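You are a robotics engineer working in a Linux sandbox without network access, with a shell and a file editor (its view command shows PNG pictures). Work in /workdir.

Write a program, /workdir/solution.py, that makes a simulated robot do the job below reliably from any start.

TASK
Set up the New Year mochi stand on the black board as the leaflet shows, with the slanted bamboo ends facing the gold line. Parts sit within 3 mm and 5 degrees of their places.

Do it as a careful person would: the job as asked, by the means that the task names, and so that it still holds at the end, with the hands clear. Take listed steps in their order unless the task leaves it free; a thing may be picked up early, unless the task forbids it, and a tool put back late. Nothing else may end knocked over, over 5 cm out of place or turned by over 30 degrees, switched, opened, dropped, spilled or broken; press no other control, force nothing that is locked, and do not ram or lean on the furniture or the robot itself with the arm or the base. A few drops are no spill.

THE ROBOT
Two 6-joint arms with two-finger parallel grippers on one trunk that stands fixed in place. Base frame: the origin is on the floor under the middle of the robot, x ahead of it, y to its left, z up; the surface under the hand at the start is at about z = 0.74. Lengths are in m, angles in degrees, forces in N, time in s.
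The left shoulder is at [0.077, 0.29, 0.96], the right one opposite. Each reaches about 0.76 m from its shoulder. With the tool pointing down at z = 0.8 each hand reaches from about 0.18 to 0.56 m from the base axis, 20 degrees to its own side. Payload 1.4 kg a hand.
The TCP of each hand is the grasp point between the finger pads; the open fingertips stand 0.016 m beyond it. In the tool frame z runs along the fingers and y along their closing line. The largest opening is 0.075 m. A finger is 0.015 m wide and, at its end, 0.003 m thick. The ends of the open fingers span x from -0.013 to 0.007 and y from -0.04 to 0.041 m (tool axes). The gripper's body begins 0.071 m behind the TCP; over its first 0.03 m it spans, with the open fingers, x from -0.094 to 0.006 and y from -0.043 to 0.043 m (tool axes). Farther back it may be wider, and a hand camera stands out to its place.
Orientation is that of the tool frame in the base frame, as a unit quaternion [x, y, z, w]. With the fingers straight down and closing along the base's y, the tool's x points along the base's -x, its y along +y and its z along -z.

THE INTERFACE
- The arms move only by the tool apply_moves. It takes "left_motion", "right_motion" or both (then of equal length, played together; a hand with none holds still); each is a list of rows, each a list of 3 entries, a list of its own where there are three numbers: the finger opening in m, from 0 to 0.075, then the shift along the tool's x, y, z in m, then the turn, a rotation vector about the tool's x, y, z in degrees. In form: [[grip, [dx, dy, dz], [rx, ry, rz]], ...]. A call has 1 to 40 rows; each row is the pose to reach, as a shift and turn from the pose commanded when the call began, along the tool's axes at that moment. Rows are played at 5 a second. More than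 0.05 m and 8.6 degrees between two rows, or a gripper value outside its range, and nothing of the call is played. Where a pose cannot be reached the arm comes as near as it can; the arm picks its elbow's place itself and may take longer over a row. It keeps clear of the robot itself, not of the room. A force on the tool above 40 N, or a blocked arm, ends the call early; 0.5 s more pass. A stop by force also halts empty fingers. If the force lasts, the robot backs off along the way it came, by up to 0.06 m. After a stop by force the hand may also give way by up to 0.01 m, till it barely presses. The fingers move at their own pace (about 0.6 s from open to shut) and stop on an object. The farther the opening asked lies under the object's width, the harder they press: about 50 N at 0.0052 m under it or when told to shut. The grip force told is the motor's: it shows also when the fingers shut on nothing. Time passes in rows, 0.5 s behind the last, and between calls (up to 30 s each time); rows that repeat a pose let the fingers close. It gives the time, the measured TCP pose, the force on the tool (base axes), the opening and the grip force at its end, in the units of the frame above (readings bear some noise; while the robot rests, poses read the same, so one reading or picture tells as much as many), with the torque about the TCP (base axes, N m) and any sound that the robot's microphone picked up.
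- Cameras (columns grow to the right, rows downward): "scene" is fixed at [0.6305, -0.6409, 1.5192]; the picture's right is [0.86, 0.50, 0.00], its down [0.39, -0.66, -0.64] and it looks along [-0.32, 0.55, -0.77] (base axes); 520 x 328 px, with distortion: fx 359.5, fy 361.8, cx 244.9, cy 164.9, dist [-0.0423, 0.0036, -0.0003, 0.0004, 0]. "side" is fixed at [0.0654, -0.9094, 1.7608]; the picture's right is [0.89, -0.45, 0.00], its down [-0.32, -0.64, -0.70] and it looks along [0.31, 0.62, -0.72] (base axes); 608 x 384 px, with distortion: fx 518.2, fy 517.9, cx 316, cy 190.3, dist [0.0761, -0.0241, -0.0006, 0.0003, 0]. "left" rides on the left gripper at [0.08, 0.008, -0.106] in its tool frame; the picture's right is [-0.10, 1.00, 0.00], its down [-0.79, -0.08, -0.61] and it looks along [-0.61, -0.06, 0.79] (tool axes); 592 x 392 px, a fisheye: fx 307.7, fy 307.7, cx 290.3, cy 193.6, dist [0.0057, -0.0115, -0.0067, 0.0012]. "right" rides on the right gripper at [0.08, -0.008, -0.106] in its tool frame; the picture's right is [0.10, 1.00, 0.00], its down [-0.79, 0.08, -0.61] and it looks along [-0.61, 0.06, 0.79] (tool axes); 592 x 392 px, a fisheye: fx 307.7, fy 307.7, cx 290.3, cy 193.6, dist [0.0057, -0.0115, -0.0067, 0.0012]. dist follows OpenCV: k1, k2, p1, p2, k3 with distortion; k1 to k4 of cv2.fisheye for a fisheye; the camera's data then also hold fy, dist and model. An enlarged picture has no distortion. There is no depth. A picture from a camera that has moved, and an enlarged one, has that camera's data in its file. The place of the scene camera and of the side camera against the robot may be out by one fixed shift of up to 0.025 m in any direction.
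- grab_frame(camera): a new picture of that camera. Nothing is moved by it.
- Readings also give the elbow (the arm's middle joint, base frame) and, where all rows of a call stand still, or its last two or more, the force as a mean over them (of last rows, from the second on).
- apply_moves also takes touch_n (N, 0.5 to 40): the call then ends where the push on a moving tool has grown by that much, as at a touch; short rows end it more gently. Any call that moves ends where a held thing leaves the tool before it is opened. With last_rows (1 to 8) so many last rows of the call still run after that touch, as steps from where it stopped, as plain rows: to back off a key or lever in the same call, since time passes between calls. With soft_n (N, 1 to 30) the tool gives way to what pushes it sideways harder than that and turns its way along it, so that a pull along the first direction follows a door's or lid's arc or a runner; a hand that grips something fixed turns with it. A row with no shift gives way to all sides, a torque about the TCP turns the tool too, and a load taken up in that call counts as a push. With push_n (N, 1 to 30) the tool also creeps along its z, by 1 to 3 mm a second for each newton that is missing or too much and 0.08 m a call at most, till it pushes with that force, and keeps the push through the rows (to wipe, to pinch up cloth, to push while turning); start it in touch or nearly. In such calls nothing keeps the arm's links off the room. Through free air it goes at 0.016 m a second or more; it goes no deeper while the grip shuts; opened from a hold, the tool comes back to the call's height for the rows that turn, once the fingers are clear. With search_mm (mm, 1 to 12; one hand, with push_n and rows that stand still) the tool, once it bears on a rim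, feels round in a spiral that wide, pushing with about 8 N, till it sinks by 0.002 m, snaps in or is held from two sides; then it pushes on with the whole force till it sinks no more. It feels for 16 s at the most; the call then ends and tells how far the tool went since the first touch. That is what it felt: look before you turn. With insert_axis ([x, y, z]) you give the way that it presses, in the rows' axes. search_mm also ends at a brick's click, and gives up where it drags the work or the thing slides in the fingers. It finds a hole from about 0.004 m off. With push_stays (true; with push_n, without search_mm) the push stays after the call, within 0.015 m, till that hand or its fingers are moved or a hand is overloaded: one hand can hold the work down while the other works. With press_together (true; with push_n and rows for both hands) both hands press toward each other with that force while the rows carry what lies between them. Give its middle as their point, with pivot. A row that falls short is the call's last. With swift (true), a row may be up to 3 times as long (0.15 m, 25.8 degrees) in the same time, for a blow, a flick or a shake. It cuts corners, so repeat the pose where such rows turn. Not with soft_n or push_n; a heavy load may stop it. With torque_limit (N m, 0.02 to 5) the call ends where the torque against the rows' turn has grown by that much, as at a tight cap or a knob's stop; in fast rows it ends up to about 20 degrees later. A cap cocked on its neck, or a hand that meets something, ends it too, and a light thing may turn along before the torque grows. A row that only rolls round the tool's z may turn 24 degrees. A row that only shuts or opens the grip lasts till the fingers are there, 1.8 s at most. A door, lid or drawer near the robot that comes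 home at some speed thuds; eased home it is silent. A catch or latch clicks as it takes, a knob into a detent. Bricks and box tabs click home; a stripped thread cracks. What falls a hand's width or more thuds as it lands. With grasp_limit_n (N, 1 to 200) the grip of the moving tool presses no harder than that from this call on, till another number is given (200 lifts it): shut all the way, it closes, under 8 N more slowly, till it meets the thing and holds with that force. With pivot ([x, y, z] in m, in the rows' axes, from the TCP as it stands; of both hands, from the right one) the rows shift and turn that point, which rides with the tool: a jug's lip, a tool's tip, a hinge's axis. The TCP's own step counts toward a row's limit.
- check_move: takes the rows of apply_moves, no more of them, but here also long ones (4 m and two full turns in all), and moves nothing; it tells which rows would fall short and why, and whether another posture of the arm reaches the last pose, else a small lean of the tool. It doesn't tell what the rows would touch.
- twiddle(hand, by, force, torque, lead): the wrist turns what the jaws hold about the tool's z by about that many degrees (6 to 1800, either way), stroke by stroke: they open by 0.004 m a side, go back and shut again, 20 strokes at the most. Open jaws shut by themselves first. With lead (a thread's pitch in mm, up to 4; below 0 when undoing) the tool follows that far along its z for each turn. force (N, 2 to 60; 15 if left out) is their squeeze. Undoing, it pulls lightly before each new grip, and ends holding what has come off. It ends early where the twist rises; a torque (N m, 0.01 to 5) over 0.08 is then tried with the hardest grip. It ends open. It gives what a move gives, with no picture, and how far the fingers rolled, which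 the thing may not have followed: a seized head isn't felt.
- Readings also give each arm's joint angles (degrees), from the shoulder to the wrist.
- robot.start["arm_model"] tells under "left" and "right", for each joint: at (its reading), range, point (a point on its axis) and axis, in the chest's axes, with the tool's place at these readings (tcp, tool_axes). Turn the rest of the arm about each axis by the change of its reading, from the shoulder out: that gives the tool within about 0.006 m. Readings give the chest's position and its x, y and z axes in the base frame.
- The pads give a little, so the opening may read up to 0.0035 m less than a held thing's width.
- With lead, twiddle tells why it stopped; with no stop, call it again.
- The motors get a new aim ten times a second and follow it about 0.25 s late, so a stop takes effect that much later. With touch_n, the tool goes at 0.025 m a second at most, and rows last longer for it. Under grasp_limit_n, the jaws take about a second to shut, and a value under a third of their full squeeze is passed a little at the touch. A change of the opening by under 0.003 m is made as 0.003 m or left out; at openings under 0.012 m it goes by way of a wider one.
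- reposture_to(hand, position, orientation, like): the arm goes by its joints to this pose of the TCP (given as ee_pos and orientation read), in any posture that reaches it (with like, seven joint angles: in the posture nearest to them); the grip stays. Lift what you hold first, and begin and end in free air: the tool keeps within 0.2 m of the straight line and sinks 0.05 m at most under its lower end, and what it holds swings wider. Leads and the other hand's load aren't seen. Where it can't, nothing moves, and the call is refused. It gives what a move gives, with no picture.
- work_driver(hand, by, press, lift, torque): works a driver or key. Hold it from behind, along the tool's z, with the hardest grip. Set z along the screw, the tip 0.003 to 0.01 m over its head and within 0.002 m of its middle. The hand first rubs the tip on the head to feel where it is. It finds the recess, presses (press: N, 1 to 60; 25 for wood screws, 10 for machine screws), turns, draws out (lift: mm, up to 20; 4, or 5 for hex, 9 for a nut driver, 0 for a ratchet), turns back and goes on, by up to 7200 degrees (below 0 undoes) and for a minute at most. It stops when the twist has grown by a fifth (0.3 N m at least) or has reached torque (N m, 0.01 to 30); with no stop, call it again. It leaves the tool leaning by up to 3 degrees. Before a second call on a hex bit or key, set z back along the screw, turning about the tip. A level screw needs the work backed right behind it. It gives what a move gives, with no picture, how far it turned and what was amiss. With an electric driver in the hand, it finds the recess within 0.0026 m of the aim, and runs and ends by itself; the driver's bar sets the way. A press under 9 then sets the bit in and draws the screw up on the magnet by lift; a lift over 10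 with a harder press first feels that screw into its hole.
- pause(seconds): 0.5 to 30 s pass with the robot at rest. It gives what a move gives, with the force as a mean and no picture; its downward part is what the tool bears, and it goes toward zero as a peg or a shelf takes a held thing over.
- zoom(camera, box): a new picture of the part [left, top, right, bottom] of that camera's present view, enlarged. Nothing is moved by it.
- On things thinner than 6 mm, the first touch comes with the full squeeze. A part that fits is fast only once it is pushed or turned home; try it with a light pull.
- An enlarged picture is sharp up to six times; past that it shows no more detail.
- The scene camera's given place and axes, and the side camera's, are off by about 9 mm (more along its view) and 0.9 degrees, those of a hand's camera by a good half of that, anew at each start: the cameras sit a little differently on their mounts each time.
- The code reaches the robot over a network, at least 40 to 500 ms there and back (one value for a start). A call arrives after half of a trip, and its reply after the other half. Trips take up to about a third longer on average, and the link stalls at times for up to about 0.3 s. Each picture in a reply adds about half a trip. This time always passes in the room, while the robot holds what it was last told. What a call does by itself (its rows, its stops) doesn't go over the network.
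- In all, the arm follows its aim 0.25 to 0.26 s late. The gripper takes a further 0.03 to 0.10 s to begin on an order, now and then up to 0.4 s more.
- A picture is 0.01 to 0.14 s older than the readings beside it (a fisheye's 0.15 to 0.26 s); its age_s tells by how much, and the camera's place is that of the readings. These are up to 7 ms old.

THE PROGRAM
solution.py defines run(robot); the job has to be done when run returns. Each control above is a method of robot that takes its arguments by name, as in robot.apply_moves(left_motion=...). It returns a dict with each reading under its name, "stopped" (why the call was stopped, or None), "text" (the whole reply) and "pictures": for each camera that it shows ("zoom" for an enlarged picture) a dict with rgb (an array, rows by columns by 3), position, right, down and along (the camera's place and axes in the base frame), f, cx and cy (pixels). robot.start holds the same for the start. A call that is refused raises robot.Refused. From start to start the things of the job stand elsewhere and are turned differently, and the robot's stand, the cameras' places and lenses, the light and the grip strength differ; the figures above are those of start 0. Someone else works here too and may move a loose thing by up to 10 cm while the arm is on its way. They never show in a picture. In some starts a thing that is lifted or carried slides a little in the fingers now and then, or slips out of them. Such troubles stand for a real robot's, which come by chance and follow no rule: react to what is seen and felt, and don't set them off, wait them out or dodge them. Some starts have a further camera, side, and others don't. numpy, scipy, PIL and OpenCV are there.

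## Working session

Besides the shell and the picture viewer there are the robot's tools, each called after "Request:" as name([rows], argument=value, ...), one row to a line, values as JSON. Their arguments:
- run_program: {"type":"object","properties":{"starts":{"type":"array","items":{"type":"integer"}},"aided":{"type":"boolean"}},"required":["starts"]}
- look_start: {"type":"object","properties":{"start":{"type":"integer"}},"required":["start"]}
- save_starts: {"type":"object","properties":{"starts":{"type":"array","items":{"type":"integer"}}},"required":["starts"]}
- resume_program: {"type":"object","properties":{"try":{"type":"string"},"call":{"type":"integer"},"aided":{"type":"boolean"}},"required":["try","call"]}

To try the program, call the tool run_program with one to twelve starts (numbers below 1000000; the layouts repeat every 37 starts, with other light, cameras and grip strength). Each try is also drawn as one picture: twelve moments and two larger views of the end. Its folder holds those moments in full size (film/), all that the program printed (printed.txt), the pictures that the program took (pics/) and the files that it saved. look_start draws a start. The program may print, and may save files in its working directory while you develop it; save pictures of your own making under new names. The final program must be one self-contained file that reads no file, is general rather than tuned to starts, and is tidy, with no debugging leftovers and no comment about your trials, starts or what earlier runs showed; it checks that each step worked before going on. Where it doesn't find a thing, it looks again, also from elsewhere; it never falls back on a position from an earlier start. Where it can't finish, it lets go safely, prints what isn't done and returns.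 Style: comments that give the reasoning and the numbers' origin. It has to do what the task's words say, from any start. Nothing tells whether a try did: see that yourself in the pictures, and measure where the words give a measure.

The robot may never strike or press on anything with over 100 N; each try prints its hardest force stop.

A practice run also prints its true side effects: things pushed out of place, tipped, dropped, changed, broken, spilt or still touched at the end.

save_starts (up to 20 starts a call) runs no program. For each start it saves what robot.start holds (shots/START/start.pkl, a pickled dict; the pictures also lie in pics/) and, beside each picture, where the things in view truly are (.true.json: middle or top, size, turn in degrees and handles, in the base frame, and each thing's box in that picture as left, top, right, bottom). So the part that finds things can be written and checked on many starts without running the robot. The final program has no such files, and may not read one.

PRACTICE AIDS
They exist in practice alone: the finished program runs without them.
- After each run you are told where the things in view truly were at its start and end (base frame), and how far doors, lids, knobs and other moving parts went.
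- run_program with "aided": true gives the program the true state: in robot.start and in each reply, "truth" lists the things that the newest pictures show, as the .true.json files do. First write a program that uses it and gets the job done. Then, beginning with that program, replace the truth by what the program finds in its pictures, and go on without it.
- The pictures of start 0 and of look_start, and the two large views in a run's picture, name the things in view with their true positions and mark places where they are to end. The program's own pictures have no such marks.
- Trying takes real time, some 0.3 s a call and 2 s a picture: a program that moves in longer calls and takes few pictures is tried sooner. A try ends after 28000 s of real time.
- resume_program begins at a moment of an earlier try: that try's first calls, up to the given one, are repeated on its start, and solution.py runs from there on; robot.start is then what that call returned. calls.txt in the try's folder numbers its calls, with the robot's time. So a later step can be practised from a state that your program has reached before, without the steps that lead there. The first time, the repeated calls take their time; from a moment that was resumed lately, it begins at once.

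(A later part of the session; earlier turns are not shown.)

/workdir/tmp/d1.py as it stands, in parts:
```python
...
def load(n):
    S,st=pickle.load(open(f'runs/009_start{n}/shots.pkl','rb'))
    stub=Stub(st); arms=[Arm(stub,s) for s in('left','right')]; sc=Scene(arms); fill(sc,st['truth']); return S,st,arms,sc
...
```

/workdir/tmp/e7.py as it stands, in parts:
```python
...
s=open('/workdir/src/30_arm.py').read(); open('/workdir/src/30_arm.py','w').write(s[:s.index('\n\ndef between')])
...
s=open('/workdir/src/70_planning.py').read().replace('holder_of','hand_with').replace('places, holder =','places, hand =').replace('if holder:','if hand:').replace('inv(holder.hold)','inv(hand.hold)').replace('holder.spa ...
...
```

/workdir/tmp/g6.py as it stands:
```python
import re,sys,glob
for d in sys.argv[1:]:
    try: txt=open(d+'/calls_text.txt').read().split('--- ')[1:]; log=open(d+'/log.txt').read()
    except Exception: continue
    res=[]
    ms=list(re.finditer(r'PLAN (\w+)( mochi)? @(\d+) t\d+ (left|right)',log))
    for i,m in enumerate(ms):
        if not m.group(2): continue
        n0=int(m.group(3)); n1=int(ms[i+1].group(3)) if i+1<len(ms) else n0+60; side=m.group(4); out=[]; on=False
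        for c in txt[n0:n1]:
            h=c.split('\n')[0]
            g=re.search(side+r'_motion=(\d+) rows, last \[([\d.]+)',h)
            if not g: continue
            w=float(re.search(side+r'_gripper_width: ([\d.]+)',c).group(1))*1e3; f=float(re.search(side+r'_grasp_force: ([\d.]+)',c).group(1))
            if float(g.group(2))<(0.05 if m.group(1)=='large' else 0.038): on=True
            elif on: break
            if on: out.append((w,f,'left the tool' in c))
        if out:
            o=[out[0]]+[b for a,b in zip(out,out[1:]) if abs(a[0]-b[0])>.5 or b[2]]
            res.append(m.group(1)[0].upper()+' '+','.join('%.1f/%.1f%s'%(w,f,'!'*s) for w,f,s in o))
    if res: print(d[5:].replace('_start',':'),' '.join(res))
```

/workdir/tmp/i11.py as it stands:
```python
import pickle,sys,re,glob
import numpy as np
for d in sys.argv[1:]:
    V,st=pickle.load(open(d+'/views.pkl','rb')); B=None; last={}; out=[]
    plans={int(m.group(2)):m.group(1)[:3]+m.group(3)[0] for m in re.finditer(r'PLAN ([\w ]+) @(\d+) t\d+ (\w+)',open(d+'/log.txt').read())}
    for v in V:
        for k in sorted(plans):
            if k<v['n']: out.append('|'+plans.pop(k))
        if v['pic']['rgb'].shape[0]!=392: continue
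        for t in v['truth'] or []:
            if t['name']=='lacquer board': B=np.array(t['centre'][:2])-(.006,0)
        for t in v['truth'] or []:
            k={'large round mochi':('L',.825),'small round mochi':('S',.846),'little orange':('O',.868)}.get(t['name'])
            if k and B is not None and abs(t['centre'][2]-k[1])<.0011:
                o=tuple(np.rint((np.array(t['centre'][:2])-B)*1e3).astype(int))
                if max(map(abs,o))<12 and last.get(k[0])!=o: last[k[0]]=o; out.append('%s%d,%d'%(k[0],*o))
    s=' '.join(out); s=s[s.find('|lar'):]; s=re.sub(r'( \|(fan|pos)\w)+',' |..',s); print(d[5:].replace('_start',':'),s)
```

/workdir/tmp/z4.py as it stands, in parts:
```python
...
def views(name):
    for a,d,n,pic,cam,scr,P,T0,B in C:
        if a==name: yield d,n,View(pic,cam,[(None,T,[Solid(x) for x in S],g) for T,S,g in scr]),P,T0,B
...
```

Request:
run_program(starts=[223,226,229,230], aided=true)

```text
start 223: the program ran to its end; ended at 489 s after 210 calls; force stops 0; side effects: none; picture: runs/050_start223/film.png
truly, at the start (base frame, m): wooden pedestal middle [0.379, 0.03, 0.764], turned 28.0 degrees; offering dish middle [0.535, 0.331, 0.753], turned 95.0 degrees; large round mochi middle [0.506, -0.322, 0.751], turned -127.0 degrees; small round mochi middle [0.472, -0.138, 0.749], turned -167.0 degrees; little orange middle [0.35, 0.127, 0.752], turned 64.0 degrees; paper fan middle [0.583, -0.207, 0.827], turned -90.0 degrees; bamboo posy middle [0.408, 0.388, 0.791], turned 28.0 degrees; bamboo posy middle [0.377, -0.094, 0.791], turned -167.0 degrees; teacup lid middle [0.37, -0.59, 0.755], turned 90.0 degrees; blue teacup middle [0.34, -0.7, 0.773], turned 90.0 degrees; lacquer board middle [0.508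, 0.055, 0.756], turned -90.0 degrees; wooden saucer middle [0.47, -0.68, 0.748], turned 90.0 degrees; stone holder middle [0.584, -0.207, 0.757], turned -90.0 degrees
truly, at the end (base frame, m): wooden pedestal middle [0.502, 0.055, 0.786], turned 0.0 degrees; offering dish middle [0.501, 0.056, 0.815], turned 1.0 degrees; large round mochi middle [0.501, 0.056, 0.825], turned -72.0 degrees; small round mochi middle [0.502, 0.056, 0.846], turned 122.0 degrees; little orange middle [0.501, 0.056, 0.868], turned -89.0 degrees; paper fan middle [0.583, -0.207, 0.827], turned -90.0 degrees; bamboo posy middle [0.408, 0.388, 0.791], turned 28.0 degrees; bamboo posy middle [0.377, -0.094, 0.791], turned -167.0 degrees; teacup lid middle [0.37, -0.59, 0.755], turned 90.0 degrees; blue teacup middle [0.34, -0.7, 0.773], turned 90.0 degrees; thumb nut middle [0.402, 0.685, 0.749], turned 90.0 degrees; wooden pusher middle [0.492, 0.665, 0.768], turned 90.0 degrees; wooden saucer middle [0.47, -0.68, 0.748], turned 90.0 degrees; thumb nut middle [0.402, 0.765, 0.749], turned 90.0 degrees; wooden pusher middle [0.492, 0.75, 0.768], turned 90.0 degrees
not in its place: fan, posy, posy

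start 226: the program ran to its end; ended at 446 s after 225 calls; force stops 0; side effects: ny small broken; picture: runs/050_start226/film.png
truly, at the start (base frame, m): wooden pedestal middle [0.339, 0.121, 0.764], turned 131.0 degrees; offering dish middle [0.563, 0.184, 0.753], turned 42.0 degrees; large round mochi middle [0.378, -0.321, 0.751], turned -11.0 degrees; small round mochi middle [0.317, -0.033, 0.749], turned -17.0 degrees; little orange middle [0.487, -0.447, 0.752], turned -113.0 degrees; paper fan middle [0.486, -0.358, 0.827], turned -55.0 degrees; bamboo posy middle [0.436, 0.199, 0.791], turned 154.0 degrees; bamboo posy middle [0.36, -0.456, 0.791], turned -20.0 degrees; thumb nut middle [0.352, 0.535, 0.749], turned 90.0 degrees; wooden pusher middle [0.442, 0.515, 0.768], turned 90.0 degrees; thumb nut middle [0.352, 0.615, 0.749], turned 90.0 degrees; wooden pusher middle [0.442, 0.6, 0.768], turned 90.0 degrees; lacquer board middle [0.458, -0.095, 0.756], turned -90.0 degrees; stone holder middle [0.487, -0.357, 0.757], turned -55.0 degrees; wooden pusher middle [0.522, 0.565, 0.768], turned 90.0 degrees; mochi stand leaflet middle [0.717, -0.127, 0.873], turned -95.0 degrees
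truly, at the end (base frame, m): wooden pedestal middle [0.452, -0.095, 0.786], turned 90.0 degrees; offering dish middle [0.452, -0.095, 0.815], turned 0.0 degrees; large round mochi middle [0.452, -0.095, 0.825], turned 38.0 degrees; small round mochi middle [0.452, -0.096, 0.846], turned -35.0 degrees; little orange middle [0.452, -0.096, 0.868], turned -91.0 degrees; paper fan middle [0.486, -0.358, 0.827], turned -55.0 degrees; bamboo posy middle [0.436, 0.199, 0.791], turned 154.0 degrees; bamboo posy middle [0.36, -0.456, 0.791], turned -20.0 degrees; thumb nut middle [0.352, 0.535, 0.749], turned 90.0 degrees; thumb nut middle [0.352, 0.615, 0.749], turned 90.0 degrees; wooden pusher middle [0.442, 0.515, 0.768], turned 90.0 degrees; wooden pusher middle [0.442, 0.6, 0.768], turned 90.0 degrees; teacup lid middle [0.32, -0.74, 0.755], turned 90.0 degrees; stone holder middle [0.487, -0.357, 0.757], turned -55.0 degrees; wooden pusher middle [0.522, 0.565, 0.768], turned 90.0 degrees; blue teacup middle [0.29, -0.85, 0.773], turned 90.0 degrees
not in its place: fan, posy, posy

start 229: the program ran to its end; ended at 391 s after 212 calls; force stops 0; side effects: none; picture: runs/050_start229/film.png
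truly, at the start (base frame, m): wooden pedestal middle [0.448, 0.345, 0.764], turned -73.0 degrees; offering dish middle [0.338, 0.34, 0.753], turned -81.0 degrees; large round mochi middle [0.412, -0.438, 0.751], turned 53.0 degrees; small round mochi middle [0.325, -0.284, 0.749], turned -18.0 degrees; little orange middle [0.338, -0.167, 0.752], turned 81.0 degrees; paper fan middle [0.547, -0.241, 0.827], turned -110.0 degrees; bamboo posy middle [0.316, 0.003, 0.791], turned 118.0 degrees; bamboo posy middle [0.342, -0.071, 0.791], turned -13.0 degrees; lacquer board middle [0.458, -0.045, 0.756], turned -90.0 degrees; stone holder middle [0.548, -0.241, 0.757], turned -110.0 degrees; mochi stand leaflet middle [0.673, 0.043, 0.873], turned -82.0 degrees
truly, at the end (base frame, m): wooden pedestal middle [0.452, -0.045, 0.786], turned 180.0 degrees; offering dish middle [0.451, -0.045, 0.815], turned 180.0 degrees; large round mochi middle [0.452, -0.045, 0.825], turned 141.0 degrees; small round mochi middle [0.452, -0.046, 0.846], turned 0.0 degrees; little orange middle [0.45, -0.047, 0.868], turned -88.0 degrees; paper fan middle [0.547, -0.241, 0.827], turned -110.0 degrees; bamboo posy middle [0.316, 0.003, 0.791], turned 118.0 degrees; bamboo posy middle [0.342, -0.071, 0.791], turned -13.0 degrees; thumb nut middle [0.352, 0.585, 0.749], turned 90.0 degrees; teacup lid middle [0.32, -0.69, 0.755], turned 90.0 degrees; thumb nut middle [0.352, 0.665, 0.749], turned 90.0 degrees; wooden pusher middle [0.442, 0.565, 0.768], turned 90.0 degrees; wooden pusher middle [0.442, 0.65, 0.768], turned 90.0 degrees; blue teacup middle [0.29, -0.8, 0.773], turned 90.0 degrees; wooden pusher middle [0.522, 0.615, 0.768], turned 90.0 degrees; wooden saucer middle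 [0.42, -0.78, 0.748], turned 90.0 degrees
not in its place: fan, posy, posy

start 230: the program ran to its end; ended at 598 s after 347 calls; force stops 0; side effects: none; picture: runs/050_start230/film.png
truly, at the start (base frame, m): wooden pedestal middle [0.319, 0.114, 0.764], turned -100.0 degrees; offering dish middle [0.408, 0.253, 0.753], turned -31.0 degrees; large round mochi middle [0.575, -0.459, 0.751], turned 112.0 degrees; small round mochi middle [0.353, -0.506, 0.749], turned -24.0 degrees; little orange middle [0.419, -0.272, 0.752], turned -72.0 degrees; paper fan middle [0.491, -0.342, 0.827], turned -108.0 degrees; bamboo posy middle [0.567, 0.289, 0.791], turned 54.0 degrees; bamboo posy middle [0.334, -0.288, 0.791], turned 126.0 degrees; lacquer board middle [0.458, -0.095, 0.756], turned -90.0 degrees; stone holder middle [0.493, -0.342, 0.757], turned -108.0 degrees; mochi stand leaflet middle [0.722, -0.059, 0.873], turned -92.0 degrees
truly, at the end (base frame, m): wooden pedestal middle [0.452, -0.095, 0.786], turned -180.0 degrees; offering dish middle [0.451, -0.096, 0.815], turned 180.0 degrees; large round mochi middle [0.449, -0.093, 0.825], turned 109.0 degrees; small round mochi middle [0.449, -0.098, 0.846], turned -22.0 degrees; little orange middle [0.45, -0.098, 0.868], turned -91.0 degrees; paper fan middle [0.491, -0.342, 0.827], turned -108.0 degrees; bamboo posy middle [0.567, 0.289, 0.791], turned 54.0 degrees; bamboo posy middle [0.334, -0.288, 0.791], turned 126.0 degrees; thumb nut middle [0.352, 0.535, 0.749], turned 90.0 degrees; thumb nut middle [0.352, 0.615, 0.749], turned 90.0 degrees; wooden pusher middle [0.442, 0.515, 0.768], turned 90.0 degrees; wooden pusher middle [0.442, 0.6, 0.768], turned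 90.0 degrees; teacup lid middle [0.32, -0.74, 0.755], turned 90.0 degrees; wooden pusher middle [0.522, 0.565, 0.768], turned 90.0 degrees; stone holder middle [0.493, -0.342, 0.757], turned -108.0 degrees; blue teacup middle [0.29, -0.85, 0.773], turned 90.0 degrees
not in its place: fan, posy, posy
```

```bash
cd /workdir; python3 tmp/i11.py runs/050_*; python3 tmp/g6.py runs/050_*; python3 tmp/k1.py runs/050_*; awk '/PLAN small/,/PLAN ora/' runs/050_start226/log.txt | cut -c1-170 | head -60
```

```text
050:223 |larr |larr |larr L-1,1 |smar S-3,-1 |smal S0,1 |oral O-1,1
050:226 |larr L-3,0 |larr L1,1 |larr L0,0 |smar S0,-1 |orar O0,-1
050:229 |larr L0,0 |smar |smar S0,-1 |orar O-2,-3 |orar O-2,0 |orar O-2,-2
050:230 |larr L-3,1 |smar S-9,4 |smar S-1,1 |smar S-6,2 |smar L-3,2 S-4,0 |smar S0,1 |smar S-2,3 |smar |smar |smal |smal S-3,-3 |orar O-2,-3
050:223 L 53.3/1.8,47.4/0.0!,40.3/0.1,34.4/0.1,27.3/0.0,21.4/0.0,14.3/0.0,0.0/1.0 L 48.4/2.7 L 48.4/2.2 S 37.5/3.0 S 39.4/1.3
050:226 L 52.1/1.9 L 53.2/1.7 L 50.2/1.9 S 35.0/2.1!
050:229 L 50.0/2.3 S 36.2/1.9
050:230 L 50.2/1.8 S 38.8/1.0 S 37.2/1.5 S 36.5/1.9 S 37.2/1.3 S 38.0/1.7 S 37.6/2.6 S 37.2/0.8 S 37.2/1.3
large mochi  post  n 10  x  0.60±0.65 y  0.26±0.61 z  1.25±1.16 | along -0.28±0.59 across  0.68±0.58 | sight [ 0.15 -0.87 -0.32] ±[0.34 0.08 0.03] dist 0.307
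large mochi  pre   n 11  x  0.46±0.81 y  0.33±0.57 z  0.92±0.62 | along -0.30±0.67 across  0.45±0.75 | sight [ 0.08 -0.33 -0.43] ±[0.36 0.73 0.21] dist 0.259
small mochi  post  n 11  x  0.83±0.47 y  0.96±1.01 z  0.20±0.63 | along -0.31±1.53 across  0.54±0.35 | sight [ 0.01 -0.59 -0.34] ±[0.28 0.67 0.01] dist 0.303
small mochi  pre   n 36  x  0.45±1.04 y  1.39±1.61 z  0.53±1.57 | along -0.20±2.10 across  0.80±0.83 | sight [ 0.28 -0.16 -0.44] ±[0.37 0.73 0.18] dist 0.224
orange       post  n  6  x  1.03±0.76 y  0.83±0.72 z  0.18±0.36 | along -0.68±0.83 across  1.13±0.64 | sight [ 0.22 -0.66 -0.34] ±[0.29 0.56 0.01] dist 0.333
orange       pre   n 13  x  1.01±0.43 y  0.74±0.86 z  0.05±1.06 | along  0.07±1.22 across  0.46±0.89 | sight [ 0.34 -0.27 -0.4 ] ±[0.33 0.72 0.17] dist 0.274
PLAN small mochi @166 t320 right cost 0.7 19/50  > 19/56 goal [0.0, -0.0, 76.0] 
  measure small mochi @170 t335 q0.91 n108 [-1.4 1.9 2.9 | 0.3 -0.2 0.0] est-truth -0.4 1.3 z0.4 yaw 0.0 lean 0.3/0
  approach @171 t340 [2.2 1.4 0.5 | 0.3 -0.3 -0.2]
  measure small mochi @173 t340 q0.93 n105 [0.2 0.1 0.4 | -0.1 -0.0 -0.0] est-truth -0.3 1.4 z0.8 yaw 0.0 lean 0.3/0
  grip @174 t343 48.0 -> 47.1 mm 0.1 N
   !! stopped 175 stopped in row 4 (right hand): the held thing left the tool; the commanded pose is now the measured one
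  grip @175 t345 39.0 -> 38.8 mm 0.2 N
   !! stopped 176 stopped in row 2 (right hand): the held thing left the tool; the commanded pose is now the measured one
  grip @176 t346 36.0 -> 35.0 mm 2.1 N
  grip @177 t347 30.0 -> 35.0 mm 2.5 N
  await @177 t347 35.0 mm 2.5 N
  watch @180 t360 left face 0.53
  board True q0.96 n151 seen [0.1 0.2 0.2 | 0.0 -0.0 0.1] drift [-0.1 -0.4 -0.0 | -0.1 0.2 -0.2]
  board True q0.99 n146 seen [0.0 0.2 0.2 | -0.1 0.0 0.0] drift [-0.3 0.4 -1.1 | 0.1 0.2 -0.1]
  measure small mochi @184 t360 q0.77 n92 [0.6 -0.4 0.6 | -1.9 -4.0 -0.0] est-truth 0.7 0.5 z1.1 yaw 0.0 lean 4.3/0
  board True q0.96 n148 seen [0.0 0.2 0.1 | 0.0 -0.0 0.0] drift [0.1 -0.5 0.4 | -0.2 0.2 -0.1]
  board True q0.99 n151 seen [0.1 0.2 0.1 | -0.0 0.0 -0.0] drift [-0.1 0.5 -1.1 | 0.1 0.3 0.0]
  measure small mochi @189 t364 q0.81 n91 [0.4 -0.4 0.5 | -1.8 -3.3 0.0] est-truth 1.0 0.3 z3.1 yaw 0.0 lean 0.7/4
  approach @190 t370 [-0.2 -2.0 -1.8 | -0.6 0.1 -0.2]
  nudge [0.1 -1.3 -2.5 | -0.3 -0.0 -0.1]
  nudge [-0.3 0.2 -2.2 | 0.3 0.0 0.7]
  nudge [-0.2 0.3 -2.3 | 0.3 -0.0 1.2]
  nudge [-0.4 0.2 -2.5 | 0.3 -0.0 1.2]
  SEATED [-0.4 0.2 0.5 | 0.3 -0.0 1.2]
  grip @195 t378 57.0 -> 57.0 mm 0.1 N
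  board True q0.98 n148 seen [0.0 0.1 0.2 | 0.0 -0.0 0.0] drift [-0.2 -0.3 -0.4 | -0.1 0.2 -0.1]
  board True q0.99 n154 seen [0.0 0.2 0.1 | -0.1 0.0 -0.0] drift [0.3 0.8 -1.0 | 0.2 0.3 0.1]
  measure small mochi @200 t381 q0.55 n185 [0.3 -1.1 -0.3 | 0.8 1.4 0.0] est-truth 0.7 -0.4 z0.5 yaw 0.0 lean 1.6/0
  MISPLACED small mochi 0.53
PLAN orange @200 t381 right cost 0.7 29/23  > 29/47 goal [0.0, -1.0, 94.0] 
```

```bash
cd /workdir; awk '/PLAN large/,/END/' runs/050_start230/log.txt | grep -v 'nudge' | sed 's/seen \[[^]]*\]//' | cut -c1-150 | head -190
```

```text
PLAN large mochi @70 t131 right cost 0.9 30/59  > 29/69 goal [-0.0, 0.0, 52.0] 
  measure large mochi @74 t144 q0.96 n137 [-4.2 -0.9 3.9 | -0.0 -0.3 0.0] est-truth 0.2 -2.1 z0.7 yaw 0.0 lean 0.3/0
  approach @75 t148 [-0.9 -1.1 0.3 | -0.3 0.2 -0.3]
  measure large mochi @77 t148 q0.99 n124 [0.1 1.5 0.2 | 0.1 0.5 0.0] est-truth 0.4 -0.6 z0.8 yaw 0.0 lean 0.2/0
  grip @79 t151 62.0 -> 61.6 mm 0.1 N
   !! stopped 80 stopped in row 4 (right hand): the held thing left the tool; the commanded pose is now the measured one
  grip @80 t153 53.0 -> 53.2 mm 0.3 N
   !! stopped 81 stopped in row 6 (right hand): the held thing left the tool; the commanded pose is now the measured one
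  grip @81 t155 50.0 -> 50.2 mm 2.2 N
  grip @82 t156 45.2 -> 50.2 mm 1.8 N
  await @82 t156 50.2 mm 1.8 N
  watch @85 t171 left face 0.20
  board True q0.98 n296  drift [-0.2 0.4 0.0 | -0.1 -0.1 -0.1]
  board True q0.98 n240  drift [-0.0 0.1 -0.2 | -0.1 0.0 0.1]
  measure large mochi @89 t171 q0.68 n148 [2.6 -1.0 -3.2 | -5.2 0.3 0.0] est-truth 0.9 -0.1 z3.1 yaw 0.0 lean 5.7/5
  board True q0.98 n274  drift [-0.2 0.3 -0.0 | -0.1 -0.1 -0.1]
  board True q0.99 n250  drift [-0.0 0.2 -0.1 | 0.1 0.0 -0.0]
  measure large mochi @94 t174 q0.69 n142 [2.6 -0.5 -3.0 | -3.9 0.8 0.1] est-truth 1.6 -0.2 z-0.1 yaw 0.0 lean 1.4/0
  approach @95 t179 [-1.1 0.6 -1.2 | 0.3 0.4 -0.1]
  SEATED [-0.5 0.3 2.5 | -0.0 -0.1 -0.4]
  grip @97 t181 71.0 -> 71.1 mm 0.0 N
  board True q0.99 n283  drift [-0.3 0.1 -0.1 | -0.1 -0.0 -0.1]
  board True q0.98 n248  drift [0.1 0.2 0.2 | 0.0 -0.0 -0.0]
  measure large mochi @102 t183 q0.63 n242 [-0.7 -1.0 -0.3 | -1.4 1.0 0.0] est-truth 1.4 0.0 z0.2 yaw 0.0 lean 1.7/0
  MISPLACED large mochi 0.64
PLAN small mochi @102 t183 right cost 0.7 19/54  > 19/50 goal [-1.0, 0.0, 76.0] 
  measure small mochi @106 t199 q0.96 n108 [0.6 -1.1 2.6 | -0.5 0.1 -0.0] est-truth 0.7 -1.6 z0.0 yaw 0.0 lean 0.4/0
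  approach @107 t203 [0.4 -0.6 0.5 | 0.0 -0.2 0.0]
  measure small mochi @109 t203 q0.88 n105 [0.1 0.1 0.2 | -0.1 0.0 0.0] est-truth 0.8 -1.4 z0.2 yaw 0.0 lean 0.6/0
  grip @110 t204 48.0 -> 46.7 mm 0.1 N
   !! stopped 111 stopped in row 5 (right hand): the held thing left the tool; the commanded pose is now the measured one
  grip @111 t206 39.0 -> 38.8 mm 1.4 N
  grip @112 t207 33.8 -> 38.8 mm 1.0 N
  await @112 t207 38.8 mm 1.0 N
  watch @115 t222 left face 0.94
  board True q0.99 n297  drift [0.1 0.1 0.4 | -0.1 0.1 -0.1]
  board True q0.95 n175  drift [-1.0 -0.4 -0.6 | -0.1 0.0 -0.2]
  measure small mochi @119 t222 q0.85 n93 [1.0 0.0 -0.9 | -0.5 -1.7 0.0] est-truth 1.2 1.2 z0.3 yaw 0.0 lean 1.7/1
  approach @120 t226 [0.1 -0.2 0.7 | 0.1 -0.0 -0.1]
  SEATED [0.1 -0.2 4.7 | 0.1 -0.0 -0.1]
  grip @121 t227 57.0 -> 57.0 mm 0.0 N
  board True q0.99 n300  drift [-0.1 0.4 0.2 | -0.2 0.1 -0.1]
  board True q0.91 n175  drift [-1.0 -0.7 -0.6 | -0.1 0.1 -0.3]
  measure small mochi @126 t229 q0.61 n181 [-6.7 4.6 -1.1 | -5.5 1.9 0.0] est-truth 1.6 1.8 z-0.3 yaw 0.0 lean 5.8/0
  MISPLACED small mochi 3.16
PLAN small mochi @126 t229 right cost 0.3 19/43  > 19/50 goal [-1.0, 0.0, 76.0] 
  board True q0.99 n332  drift [0.3 0.6 0.2 | -0.2 -0.0 -0.1]
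  measure small mochi @130 t241 q0.79 n105 [-1.3 0.0 1.0 | 2.2 -3.2 0.2] est-truth -0.2 1.5 z0.7 yaw 0.0 lean 3.5/0
  approach @131 t246 [0.7 0.5 1.6 | 0.1 0.0 0.1]
  board True q0.99 n318  drift [0.1 0.7 -0.0 | -0.1 -0.0 -0.1]
  measure small mochi @133 t246 q0.89 n105 [-0.6 -0.3 0.0 | 0.8 0.7 -0.0] est-truth -0.7 1.0 z0.7 yaw 0.0 lean 2.5/0
  grip @134 t247 48.0 -> 46.7 mm 0.1 N
   !! stopped 135 stopped in row 4 (right hand): the held thing left the tool; the commanded pose is now the measured one
  grip @135 t249 39.0 -> 37.2 mm 2.4 N
  grip @136 t250 32.2 -> 37.2 mm 1.5 N
  await @136 t250 37.2 mm 1.5 N
  watch @139 t261 left face 0.94
  board True q0.99 n283  drift [0.0 0.2 0.1 | -0.1 0.0 -0.1]
  board True q0.90 n176  drift [-0.6 -0.3 -0.4 | -0.1 0.0 -0.1]
  measure small mochi @143 t261 q0.65 n89 [2.5 0.8 -1.7 | 3.3 -1.1 0.0] est-truth 1.2 1.1 z1.0 yaw 0.0 lean 3.7/3
  board True q0.99 n311  drift [0.2 0.2 0.2 | -0.1 0.0 -0.1]
  board True q0.92 n177  drift [-0.5 -0.3 -0.2 | -0.2 0.0 -0.1]
  measure small mochi @148 t264 q0.68 n87 [2.5 0.7 -1.8 | 4.5 -1.0 -0.0] est-truth 0.8 1.5 z-0.2 yaw 0.0 lean 1.6/2
  approach @149 t268 [-0.0 0.3 0.0 | 0.0 -0.3 -0.0]
  SEATED [0.1 0.3 4.1 | 0.0 -0.3 -0.0]
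  grip @150 t269 57.0 -> 57.4 mm 0.1 N
  board True q0.98 n317  drift [-0.1 0.6 -0.0 | -0.1 -0.0 -0.1]
  board True q0.90 n177  drift [-0.8 -0.7 -0.3 | -0.2 0.1 -0.0]
  measure small mochi @155 t271 q0.67 n191 [0.8 2.0 -0.7 | -1.5 0.7 0.0] est-truth 1.0 1.8 z0.1 yaw 0.0 lean 1.6/0
  MISPLACED small mochi 0.96
PLAN small mochi @155 t271 right cost 0.3 18/51  > 19/50 goal [-1.0, 0.0, 76.0] 
  board True q0.87 n185  drift [0.6 0.9 -0.5 | 0.2 -0.0 0.2]
  measure small mochi @159 t284 q0.87 n105 [-2.1 -1.1 0.7 | 0.3 0.0 -0.0] est-truth -1.1 0.7 z0.8 yaw 0.0 lean 1.4/0
  approach @160 t289 [1.1 1.6 1.7 | 0.4 -0.3 0.0]
  board True q0.95 n165  drift [0.2 -0.3 -0.1 | 0.1 0.1 0.0]
  measure small mochi @162 t289 q0.92 n105 [0.1 -0.5 -0.0 | 0.5 -0.3 -0.0] est-truth -1.0 0.1 z0.8 yaw 0.0 lean 0.8/0
  grip @164 t292 48.0 -> 47.5 mm 0.1 N
   !! stopped 165 stopped in row 4 (right hand): the held thing left the tool; the commanded pose is now the measured one
  grip @165 t294 39.0 -> 38.8 mm 0.6 N
  grip @166 t296 36.0 -> 36.5 mm 1.9 N
  grip @167 t297 31.5 -> 36.5 mm 2.1 N
  await @167 t297 36.5 mm 2.1 N
  watch @170 t309 left face 0.88
  board True q0.99 n306  drift [0.2 -0.0 0.2 | -0.2 0.0 -0.0]
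  board True q0.91 n179  drift [-1.2 -1.4 -0.1 | -0.2 0.0 -0.3]
  measure small mochi @174 t309 q0.89 n87 [2.4 0.1 -1.7 | -0.5 -2.8 -0.0] est-truth 1.6 1.5 z0.0 yaw 0.0 lean 2.9/1
  approach @175 t313 [-0.5 0.1 0.6 | 0.1 0.1 0.0]
  SEATED [-0.6 0.1 4.5 | 0.1 0.1 0.0]
  grip @176 t314 57.0 -> 56.6 mm 0.0 N
  board True q0.99 n324  drift [-0.1 0.4 0.3 | -0.2 0.0 -0.1]
  board True q0.95 n176  drift [-1.1 -1.3 0.1 | -0.2 0.0 -0.2]
  measure small mochi @181 t316 q0.55 n187 [-4.3 1.4 -0.9 | -1.0 0.1 0.0] est-truth 0.8 -0.1 z-0.1 yaw 0.0 lean 1.0/0
  MISPLACED small mochi 1.87
PLAN small mochi @181 t316 right cost 0.3 19/50  > 19/50 goal [-1.0, 0.0, 76.0] 
  board True q0.99 n322  drift [0.2 0.2 0.0 | -0.1 -0.0 -0.1]
  measure small mochi @185 t328 q0.80 n79 [-1.1 0.9 0.7 | 0.2 -1.1 0.0] est-truth -0.6 0.7 z0.6 yaw 0.0 lean 1.3/0
  approach @186 t333 [0.9 0.4 -0.2 | -0.2 0.2 -0.2]
  board True q0.99 n314  drift [0.1 -0.1 0.3 | -0.0 -0.0 -0.0]
  measure small mochi @188 t333 q0.95 n74 [0.1 -0.2 -0.0 | -0.3 -1.1 0.0] est-truth -0.6 0.6 z0.5 yaw 0.0 lean 2.4/0
  grip @189 t334 48.0 -> 46.7 mm 0.2 N
  grip @190 t337 39.0 -> 37.2 mm 1.0 N
  grip @191 t338 32.2 -> 37.2 mm 1.3 N
  await @191 t338 37.2 mm 1.3 N
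  watch @194 t349 left face 0.88
  board True q0.99 n303  drift [0.4 -0.3 0.5 | -0.2 -0.0 -0.1]
  board True q0.94 n175  drift [-1.0 -0.6 -0.3 | -0.1 0.0 -0.2]
  measure small mochi @198 t349 q0.68 n89 [3.3 0.2 -1.6 | 1.0 -0.6 -0.0] est-truth 1.2 0.4 z0.5 yaw 0.0 lean 1.2/3
  board True q0.99 n318  drift [0.0 0.5 0.1 | -0.0 0.0 -0.0]
  board True q0.94 n172  drift [-1.1 -0.8 -0.3 | -0.1 0.0 -0.2]
  measure small mochi @203 t352 q0.69 n88 [3.1 0.1 -1.6 | 1.2 -0.5 -0.0] est-truth 1.3 1.2 z0.7 yaw 0.0 lean 0.4/3
  approach @204 t356 [0.2 0.1 -1.0 | 0.1 0.1 -0.0]
  SEATED [0.1 0.2 3.0 | 0.1 0.1 -0.0]
  grip @205 t357 57.0 -> 57.4 mm 0.0 N
  board True q0.99 n320  drift [0.1 -0.0 0.2 | -0.2 -0.0 -0.1]
  board True q0.94 n169  drift [-1.3 -1.0 -0.4 | -0.2 0.1 -0.2]
  measure small mochi @210 t360 q0.55 n189 [-2.4 -0.2 -1.1 | -2.1 -0.5 0.0] est-truth 0.6 0.5 z-0.3 yaw 0.0 lean 2.2/0
  MISPLACED small mochi 1.17
PLAN small mochi @210 t360 right cost 0.3 18/50  > 19/50 goal [-1.0, 0.0, 76.0] 
  board True q0.85 n193  drift [0.4 2.2 -0.8 | 0.3 0.1 0.3]
  measure small mochi @214 t373 q0.95 n76 [-1.0 -0.2 1.0 | 0.3 -1.3 0.1] est-truth -0.7 0.3 z0.7 yaw 0.0 lean 2.6/0
  approach @215 t378 [0.0 1.4 0.4 | 0.1 0.1 0.4]
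  board True q0.84 n163  drift [0.5 1.4 -0.3 | 0.2 0.1 0.2]
  measure small mochi @217 t378 q0.89 n82 [-0.0 -0.1 -0.0 | 0.9 -0.9 0.1] est-truth -0.8 0.1 z0.6 yaw 0.0 lean 2.9/0
  grip @218 t380 48.0 -> 47.5 mm 0.1 N
   !! stopped 219 stopped in row 4 (right hand): the held thing left the tool; the commanded pose is now the measured one
  grip @219 t381 39.0 -> 38.0 mm 1.9 N
  grip @220 t382 33.0 -> 38.0 mm 1.7 N
  await @220 t382 38.0 mm 1.7 N
  watch @223 t394 left face 0.00
  board True q0.99 n309  drift [0.1 -0.2 0.1 | -0.2 0.0 -0.1]
  board True q0.91 n155  drift [-1.7 0.3 0.4 | -0.0 -0.0 -0.1]
  measure small mochi @227 t394 q0.73 n96 [3.5 0.5 -2.2 | 0.3 1.0 -0.0] est-truth 2.0 1.6 z1.3 yaw 0.0 lean 1.1/3
  board True q0.98 n309  drift [-0.0 0.4 -0.0 | -0.1 -0.0 -0.0]
  board True q0.97 n140  drift [-1.7 0.2 0.4 | -0.0 0.0 -0.2]
  measure small mochi @232 t397 q0.67 n97 [2.4 -0.2 -1.3 | -1.3 1.6 -0.0] est-truth 0.8 1.4 z2.1 yaw 0.0 lean 1.5/3
  approach @233 t402 [0.1 0.4 -0.5 | -0.2 0.3 -0.3]
  SEATED [-0.0 0.3 3.5 | -0.2 0.3 -0.3]
  grip @234 t403 57.0 -> 57.0 mm 0.1 N
  board True q0.99 n312  drift [0.0 -0.0 0.3 | -0.2 -0.0 -0.1]
  board True q0.96 n140  drift [-1.5 0.2 0.4 | -0.0 0.1 -0.3]
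  measure small mochi @239 t405 q0.59 n185 [1.3 2.2 -0.3 | -1.0 -1.3 -0.0] est-truth 0.1 1.8 z0.5 yaw 0.0 lean 1.7/0
  MISPLACED small mochi 0.93
PLAN small mochi @239 t405 right cost 0.3 21/54  > 19/50 goal [-1.0, 0.0, 76.0] 
  board True q0.99 n262  drift [-0.0 0.1 0.0 | -0.1 -0.0 -0.0]
  measure small mochi @243 t417 q0.93 n105 [-1.5 -0.6 0.2 | -0.2 0.3 -0.0] est-truth -1.4 1.1 z0.7 yaw 0.0 lean 1.5/0
  approach @244 t421 [0.4 0.2 0.4 | 0.2 -0.3 -0.1]
  board True q0.98 n270  drift [0.1 0.3 0.3 | -0.0 0.0 -0.1]
  measure small mochi @246 t421 q0.76 n105 [0.1 0.4 0.0 | 0.3 -0.1 0.0] est-truth -1.3 1.4 z0.8 yaw 0.0 lean 1.4/0
  grip @247 t423 48.0 -> 47.9 mm 0.1 N
   !! stopped 248 stopped in row 4 (right hand): the held thing left the tool; the commanded pose is now the measured one
  grip @248 t424 39.0 -> 37.6 mm 1.9 N
  grip @249 t426 32.6 -> 37.6 mm 2.6 N
  await @249 t426 37.6 mm 2.6 N
  watch @252 t437 left face 0.11
  board True q0.99 n309  drift [0.0 0.1 0.1 | -0.1 0.0 -0.1]
  board True q0.95 n157  drift [-1.4 -0.6 -0.6 | -0.1 0.0 -0.1]
  measure small mochi @256 t437 q0.72 n87 [1.2 -0.3 -0.6 | -2.1 1.6 0.0] est-truth 0.6 1.4 z0.7 yaw 0.0 lean 2.8/1
  approach @257 t442 [0.3 -0.4 0.5 | 0.1 0.3 -0.4]
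  SEATED [0.2 -0.4 4.4 | 0.1 0.3 -0.4]
  grip @258 t443 57.0 -> 56.6 mm 0.1 N
  board True q1.00 n294  drift [-0.1 0.3 -0.1 | -0.1 0.0 -0.1]
  board True q0.96 n152  drift [-1.3 -0.8 -0.8 | -0.1 0.1 -0.2]
  measure small mochi @263 t445 q0.68 n190 [-0.3 3.7 -1.1 | -2.2 1.5 0.0] est-truth 1.0 1.5 z-0.3 yaw 0.0 lean 2.6/0
  MISPLACED small mochi 1.55
PLAN small mochi @263 t445 right cost 0.4 17/42  > 19/50 goal [-1.0, 0.0, 76.0] 
  board True q0.78 n99  drift [0.2 0.6 -1.1 | 0.1 0.2 0.2]
  measure small mochi @267 t459 q0.91 n63 [-0.0 3.9 -4.9 | 1.0 1.2 -0.1] est-truth 1.1 5.2 z-5.2 yaw 0.0 lean 2.9/0
  approach @268 t464 [0.2 0.4 0.1 | -0.1 0.0 0.1]
  board True q0.75 n36  drift [-0.3 0.0 -1.4 | 0.1 0.5 0.2]
  measure small mochi @270 t464 q0.89 n67 [-0.5 -4.9 5.7 | 0.5 -0.2 -0.0] est-truth 0.6 0.2 z0.4 yaw 0.0 lean 2.6/0
PLAN small mochi @271 t466 right cost 0.6 18/35  > 19/51 goal [-1.0, 0.0, 76.0] 
  board True q0.91 n90  drift [0.1 0.3 -0.7 | 0.1 -0.1 -0.0]
  measure small mochi @274 t471 q0.95 n65 [-1.1 1.8 -0.2 | 0.3 0.1 -0.0] est-truth -0.1 7.0 z-5.4 yaw 0.0 lean 2.9/0
  approach @275 t475 [-0.7 0.5 -0.9 | -0.1 0.3 0.1]
  board True q0.77 n41  drift [-0.1 -0.4 -1.0 | 0.0 0.2 0.0]
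  measure small mochi @277 t475 q0.84 n68 [1.1 -6.6 5.8 | 0.3 -0.3 -0.0] est-truth 1.1 0.4 z0.3 yaw 0.0 lean 2.5/0
PLAN small mochi @278 t478 left cost 0.6 40/57  > 40/61 goal [-1.0, 0.0, 76.0] 
  board True q0.99 n97  drift [-2.2 1.0 -0.0 | 0.2 0.4 -0.2]
  measure small mochi @282 t494 q0.94 n65 [-0.3 -0.8 5.4 | -0.9 -1.2 0.1] est-truth -0.5 6.4 z0.0 yaw 0.0 lean 2.3/0
  approach @283 t498 [4.0 4.3 -2.9 | 0.5 -0.0 0.8]
  board True q0.97 n125  drift [-3.0 -1.8 3.4 | 0.1 0.4 -0.1]
  measure small mochi @285 t498 q0.66 n77 [3.0 -4.5 1.1 | 0.0 0.8 -0.0] est-truth 2.7 2.0 z1.1 yaw 0.0 lean 2.8/0
  grip @287 t501 48.0 -> 47.1 mm 0.0 N
  grip @288 t504 39.0 -> 37.2 mm 1.3 N
  grip @289 t505 32.2 -> 37.2 mm 0.8 N
  await @289 t505 37.2 mm 0.8 N
  watch @292 t516 right face 0.78
  board True q0.95 n121  drift [-3.3 -1.9 3.0 | -0.1 0.1 -0.2]
  board True q0.99 n181  drift [0.1 0.2 -1.4 | 0.2 -0.3 0.1]
  measure small mochi @296 t516 q0.76 n68 [4.0 -3.3 0.6 | 1.9 1.0 -0.0] est-truth 0.8 1.7 z2.1 yaw 0.0 lean 3.2/3
```

```bash
cd /workdir; python3 - <<'E'
import pickle
for d,name in ('runs/042_start226','large round mochi'),('runs/050_start226','small round mochi'),('runs/050_start230','small round mochi'):
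    V,st=pickle.load(open(d+'/views.pkl','rb')); last=None
    print(d)
    for v in V:
        for t in v['truth'] or []:
            if t['name']==name:
                k=(t.get('size'),t['foot_top_z'][1]-t['foot_top_z'][0] if 0 else 0,[x for x in t if x not in('name','centre','size','yaw','tilt','foot_top_z','box')])
                if k!=last: print(v['n'],{a:b for a,b in t.items() if a!='name'}); last=k
E
awk '/^--- 174 /,/^--- 179 /' runs/050_start226/calls_text.txt | grep -v 'left_\|chest\|elbow\|orientation\|moment' | cut -c1-200; ls -lt exp | head -12; cat exp/x9.py | head -60
```

```text
runs/042_start226
5 {'centre': [0.378, -0.321, 0.751], 'size': [0.058, 0.055, 0.023], 'yaw': -11.0, 'tilt': 0, 'foot_top_z': [0.74, 0.763]}
runs/050_start226
5 {'centre': [0.317, -0.033, 0.749], 'size': [0.044, 0.042, 0.019], 'yaw': -17.0, 'tilt': 0, 'foot_top_z': [0.74, 0.759]}
runs/050_start230
5 {'centre': [0.353, -0.506, 0.749], 'size': [0.044, 0.042, 0.019], 'yaw': -24.0, 'tilt': 0, 'foot_top_z': [0.74, 0.759]}
--- 174 apply_moves right_motion=2 rows, last [0.048, 0.0, 0.0, 0.0, -0.0, 0.0, -0.0] grasp_limit_n=2.5
time_s: 342.6
right_ee_pos: [0.3049, -0.0174, 0.7707]
right_contact_force: [-0.2, -1.1, 1.1]
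right_mean force: [0.56, -0.79, 1.99]
right_gripper_width: 0.0471
right_grasp_force: 0.1
right_joint angles: [46.9, 27.4, 0.0, 124.7, 3.0, 79.5, -22.0]
right joints allow a turn about the tool's z of: [140.0, -100.0]
--- 175 apply_moves right_motion=10 rows, last [0.039, 0.0, 0.0, 0.0, -0.0, 0.0, -0.0]
time_s: 344.9
right_ee_pos: [0.3055, -0.018, 0.7708]
right_contact_force: [0.4, 0.5, 0.0]
right_mean force: [-0.2, -0.91, 2.34]
right_gripper_width: 0.0388
right_grasp_force: 0.2
right_joint angles: [46.8, 27.4, 0.0, 124.7, 3.1, 79.5, -22.1]
right joints allow a turn about the tool's z of: [140.0, -100.0]
stopped in row 4 (right hand): the held thing left the tool; the commanded pose is now the measured one
--- 176 apply_moves right_motion=6 rows, last [0.036, -0.0, 0.0, 0.0, 0.0, -0.0, 0.0]
time_s: 346.0
right_ee_pos: [0.3055, -0.018, 0.7708]
right_contact_force: [0.9, -0.7, 0.0]
right_mean force: [0.05, -0.21, 0.03]
right_gripper_width: 0.035
right_grasp_force: 2.1
right_joint angles: [46.8, 27.4, 0.0, 124.7, 3.1, 79.5, -22.1]
right joints allow a turn about the tool's z of: [140.0, -100.0]
stopped in row 2 (right hand): the held thing left the tool; the commanded pose is now the measured one
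--- 177 apply_moves right_motion=2 rows, last [0.03, 0.0, -0.0, 0.0, 0.0, 0.0, 0.0] grasp_limit_n=1
time_s: 347.3
right_ee_pos: [0.3058, -0.0183, 0.7708]
right_contact_force: [0.9, -0.9, 0.3]
right_mean force: [-0.04, -0.1, -0.09]
right_gripper_width: 0.035
right_grasp_force: 2.5
right_joint angles: [46.8, 27.4, 0.0, 124.7, 3.1, 79.5, -22.1]
right joints allow a turn about the tool's z of: [140.0, -100.0]
--- 178 apply_moves right_motion=7 rows, last [0.03, -0.0255, -0.0103, -0.0373, 1.2395, -1.9442, -0.519]
time_s: 349.5
right_ee_pos: [0.3082, -0.02, 0.8012]
right_contact_force: [0.0, 1.1, -2.2]
right_mean force: [-0.63, 0.61, -2.98]
right_gripper_width: 0.035
right_grasp_force: 2.3
right_joint angles: [46.3, 22.4, 0.0, 123.1, 9.4, 79.5, -22.4]
right joints allow a turn about the tool's z of: [150.0, -90.0]
--- 179 apply_moves right_motion=12 rows, last [0.03, -0.0062, -0.152, -0.0697, 6.75, 2.9989, 17.7082]
total 112
-rw-r--r-- 1 agent agent  173 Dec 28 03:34 stack.py
-rw-r--r-- 1 agent agent 7834 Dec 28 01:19 hook.py
-rw-r--r-- 1 agent agent  369 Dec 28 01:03 g7.py
-rw-r--r-- 1 agent agent 1330 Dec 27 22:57 x9.py
-rw-r--r-- 1 agent agent 1667 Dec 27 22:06 x8.py
-rw-r--r-- 1 agent agent 1492 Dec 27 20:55 x7.py
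-rw-r--r-- 1 agent agent 1108 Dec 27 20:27 x1.py
-rw-r--r-- 1 agent agent 1829 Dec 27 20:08 x6.py
-rw-r--r-- 1 agent agent 1896 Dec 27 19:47 x5.py
-rw-r--r-- 1 agent agent 1513 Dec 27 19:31 x4.py
-rw-r--r-- 1 agent agent 1587 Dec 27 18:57 x3.py

def _work(job):
    sc=job.scene; job.survey(); sc.due=lambda:sc.fan; fan=sc.fan; rng=np.random.default_rng(int(sc.board.pose[1,3]*1e4)%1000); c=int(rng.integers(3))
    for i in range(9):
        try:
            held=sc.hand_with(fan)
            if fan.lost and fan.pose is not None and not held: job.find_again(fan)
            if fan.pose is None or sc.board.pose is None: break
            if i and not held:
                fan.doubts=rng.uniform(0,1.2,fan.doubts.shape)+1.0*(lean_of(-fan.grips)<45*DEG)+rng.uniform(0,1,(2,1))
            job.aside=_ASIDES[(c+i)%len(_ASIDES)]*MM
            _log('  RELEASE','A%.1f'%(job.aside/MM))
            job.deliver(fan,sc.plan(fan,True) if held else job.take(fan,True),True)
            if fan.miss>0.67 and sc.tipped_in_slot() and rng.uniform()<0.6:
                job.steady_fan(); _log('  STEADIED %.1f'%(-fan.pose[2,0]/DEG))
        except job.troubles as t:
            with contextlib.suppress(*job.troubles): job.recover(t)
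    return ['experiment']
_ASIDES=(-2,-4,2.5)
Job.work=_work
_wrap(Job,'note',after=lambda r,s,p,T:p is s.scene.fan and s.scene.in_slot(T) and _log('  LEAN %.1f %.1f'%(-T[2,0]/DEG,T[2,1]/DEG),[(t['tilt'],np.round((np.array(t['centre'])[:2]-_L['B'][:2,3])/MM-(66,0)).tolist()) for t in _L['r'].truth or [] if t['name']=='paper fan' and 'B' in _L]))
```

```bash
cd /workdir; cat > solution.py <<'E'
def run(robot):
    def g(o,n=1,**k):
        r=robot.apply_moves(right_motion=[[o/1e3,[0,0,0],[0,0,0]]]*n,**k)
        print('%.1f/%.1f%s@%.1f'%(r['right_gripper_width']*1e3,r['right_grasp_force'],'!'*bool(r['stopped']),r['time_s']%100),end=' ')
    g(39,10); g(39);g(39); g(57,2,grasp_limit_n=50)
E
python3 - <<'E'
import pickle,re,numpy as np
R=pickle.load(open('/workdir/tmp/k1.pkl','rb'))
for r in R:
    if r['ph']=='post':
        V,st=pickle.load(open('/workdir/'+r['d']+'/views.pkl','rb'))
        v=[v for v in V if v['n']==r['n']-1][0]; T=v['tool']; c=np.array(r['chg'][:3])
        h=lambda a:a[:2]/np.linalg.norm(a[:2])
        print(r['d'][-3:],r['part'],v['side'],'seated',r['seated'][:3],'chg',c,'along closing %.1f, along tool x %.1f'%(c[:2]@h(T[:3,1]),c[:2]@h(T[:3,0])),'q',r['q'])
E
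```

```text
223 large mochi right seated [-0.1, 1.1, 0.2] chg [ 0.8 -0.8 -1.8] along closing -0.8, along tool x -0.8 q 0.64
223 large mochi right seated [0.5, 0.3, 0.8] chg [0.1 0.9 0. ] along closing 0.9, along tool x -0.0 q 0.61
223 small mochi right seated [-0.6, -0.1, 2.6] chg [-2.2 -1.1  0.6] along closing 0.4, along tool x 2.4 q 0.7
223 small mochi left seated [-0.4, 0.3, 2.3] chg [0.3 1.4 0.1] along closing 1.3, along tool x 0.5 q 0.83
223 orange left seated [-0.1, 0.3, 1.6] chg [-0.8  0.2  0.9] along closing 0.8, along tool x -0.2 q 0.97
226 large mochi right seated [-0.3, -0.0, 0.1] chg [0.1 0.8 0.1] along closing -0.1, along tool x -0.8 q 0.78
226 large mochi right seated [-0.3, -0.4, 1.7] chg [-3.  -0.8  0.4] along closing 3.0, along tool x 0.9 q 0.65
226 large mochi right seated [0.2, 0.6, 3.1] chg [ 0.4  1.5 -0. ] along closing -0.3, along tool x -1.5 q 0.72
226 large mochi right seated [0.1, 0.4, 3.2] chg [ 0.  -0.5  0.4] along closing -0.0, along tool x 0.5 q 0.64
226 small mochi right seated [-0.4, 0.2, 0.5] chg [ 0.3 -1.1 -0.3] along closing -0.9, along tool x 0.7 q 0.55
226 orange right seated [0.0, 0.4, 3.5] chg [-0.   0.4  0.1] along closing 0.0, along tool x -0.4 q 0.62
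229 large mochi right seated [0.0, -0.1, 0.9] chg [ 0.2 -0.  -0.1] along closing -0.0, along tool x -0.2 q 0.76
229 large mochi right seated [1.2, 0.2, -0.2] chg [ 0.3 -0.2 -0.2] along closing -0.2, along tool x -0.3 q 0.76
229 small mochi right seated [0.4, -0.2, 2.8] chg [ 0.4 -1.  -0.1] along closing 0.1, along tool x -1.1 q 0.61
229 orange right seated [-0.6, -0.5, 3.2] chg [-0.4 -3.   1. ] along closing 2.0, along tool x 2.3 q 0.83
229 orange right seated [-0.8, 0.4, 5.1] chg [-1.   0.7  0.9] along closing 1.2, along tool x 0.0 q 0.71
229 orange right seated [-0.5, -0.4, 2.2] chg [-0.5 -0.3  0.3] along closing -0.1, along tool x 0.6 q 0.75
230 large mochi right seated [-0.2, -0.4, 0.9] chg [ 2.6 -1.  -3.2] along closing -1.0, along tool x -2.6 q 0.68
230 large mochi right seated [-0.5, 0.3, 2.5] chg [-0.7 -1.  -0.3] along closing -1.0, along tool x 0.6 q 0.63
230 small mochi right seated [0.1, -0.2, 4.7] chg [-6.7  4.6 -1.1] along closing 4.5, along tool x 6.8 q 0.61
230 small mochi right seated [0.1, 0.3, 4.1] chg [ 0.8  2.  -0.7] along closing 2.0, along tool x -0.8 q 0.67
230 small mochi right seated [-0.6, 0.1, 4.5] chg [-4.3  1.4 -0.9] along closing 1.4, along tool x 4.3 q 0.55
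230 small mochi right seated [0.1, 0.2, 3.0] chg [-2.4 -0.2 -1.1] along closing -0.2, along tool x 2.4 q 0.55
230 small mochi right seated [-0.0, 0.3, 3.5] chg [ 1.3  2.2 -0.3] along closing 2.2, along tool x -1.3 q 0.59
230 small mochi right seated [0.2, -0.4, 4.4] chg [-0.3  3.7 -1.1] along closing 3.7, along tool x 0.4 q 0.68
230 small mochi left seated [0.4, -0.6, 1.9] chg [-0.6 -0.6 -1.7] along closing -0.8, along tool x -0.1 q 0.76
230 orange right seated [0.2, 0.1, 2.9] chg [-0.5 -1.   0.3] along closing -0.2, along tool x 1.1 q 0.55
```

Request:
resume_program(try="050_start226", call=174)

```text
start 226: the program ran to its end; ended at 349 s after 4 calls; force stops 0; side effects: ny small broken; picture: runs/051_start226/film.png
truly, at the start (base frame, m): wooden pedestal middle [0.339, 0.121, 0.764], turned 131.0 degrees; offering dish middle [0.563, 0.184, 0.753], turned 42.0 degrees; large round mochi middle [0.378, -0.321, 0.751], turned -11.0 degrees; small round mochi middle [0.317, -0.033, 0.749], turned -17.0 degrees; little orange middle [0.487, -0.447, 0.752], turned -113.0 degrees; paper fan middle [0.486, -0.358, 0.827], turned -55.0 degrees; bamboo posy middle [0.436, 0.199, 0.791], turned 154.0 degrees; bamboo posy middle [0.36, -0.456, 0.791], turned -20.0 degrees; thumb nut middle [0.352, 0.535, 0.749], turned 90.0 degrees; wooden pusher middle [0.442, 0.515, 0.768], turned 90.0 degrees; thumb nut middle [0.352, 0.615, 0.749], turned 90.0 degrees; wooden pusher middle [0.442, 0.6, 0.768], turned 90.0 degrees; lacquer board middle [0.458, -0.095, 0.756], turned -90.0 degrees; stone holder middle [0.487, -0.357, 0.757], turned -55.0 degrees; wooden pusher middle [0.522, 0.565, 0.768], turned 90.0 degrees; mochi stand leaflet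 middle [0.717, -0.127, 0.873], turned -95.0 degrees
truly, at the end (base frame, m): wooden pedestal middle [0.452, -0.095, 0.786], turned 90.0 degrees; offering dish middle [0.452, -0.095, 0.815], turned 0.0 degrees; large round mochi middle [0.452, -0.095, 0.825], turned 38.0 degrees; small round mochi middle [0.317, -0.033, 0.749], turned -18.0 degrees; little orange middle [0.487, -0.447, 0.752], turned -113.0 degrees; paper fan middle [0.486, -0.358, 0.827], turned -55.0 degrees; bamboo posy middle [0.436, 0.199, 0.791], turned 154.0 degrees; bamboo posy middle [0.36, -0.456, 0.791], turned -20.0 degrees; lacquer board middle [0.458, -0.095, 0.756], turned -90.0 degrees; thumb nut middle [0.352, 0.535, 0.749], turned 90.0 degrees; thumb nut middle [0.352, 0.615, 0.749], turned 90.0 degrees; wooden pusher middle [0.442, 0.515, 0.768], turned 90.0 degrees; wooden pusher middle [0.442, 0.6, 0.768], turned 90.0 degrees; stone holder middle [0.487, -0.357, 0.757], turned -55.0 degrees; wooden pusher middle [0.522, 0.565, 0.768], turned 90.0 degrees; mochi stand leaflet middle [0.717, -0.127, 0.873], turned -95.0 degrees
38.8/0.9!@44.9 38.8/1.0@45.9 38.8/0.9@47.0 56.6/0.0@48.4
```

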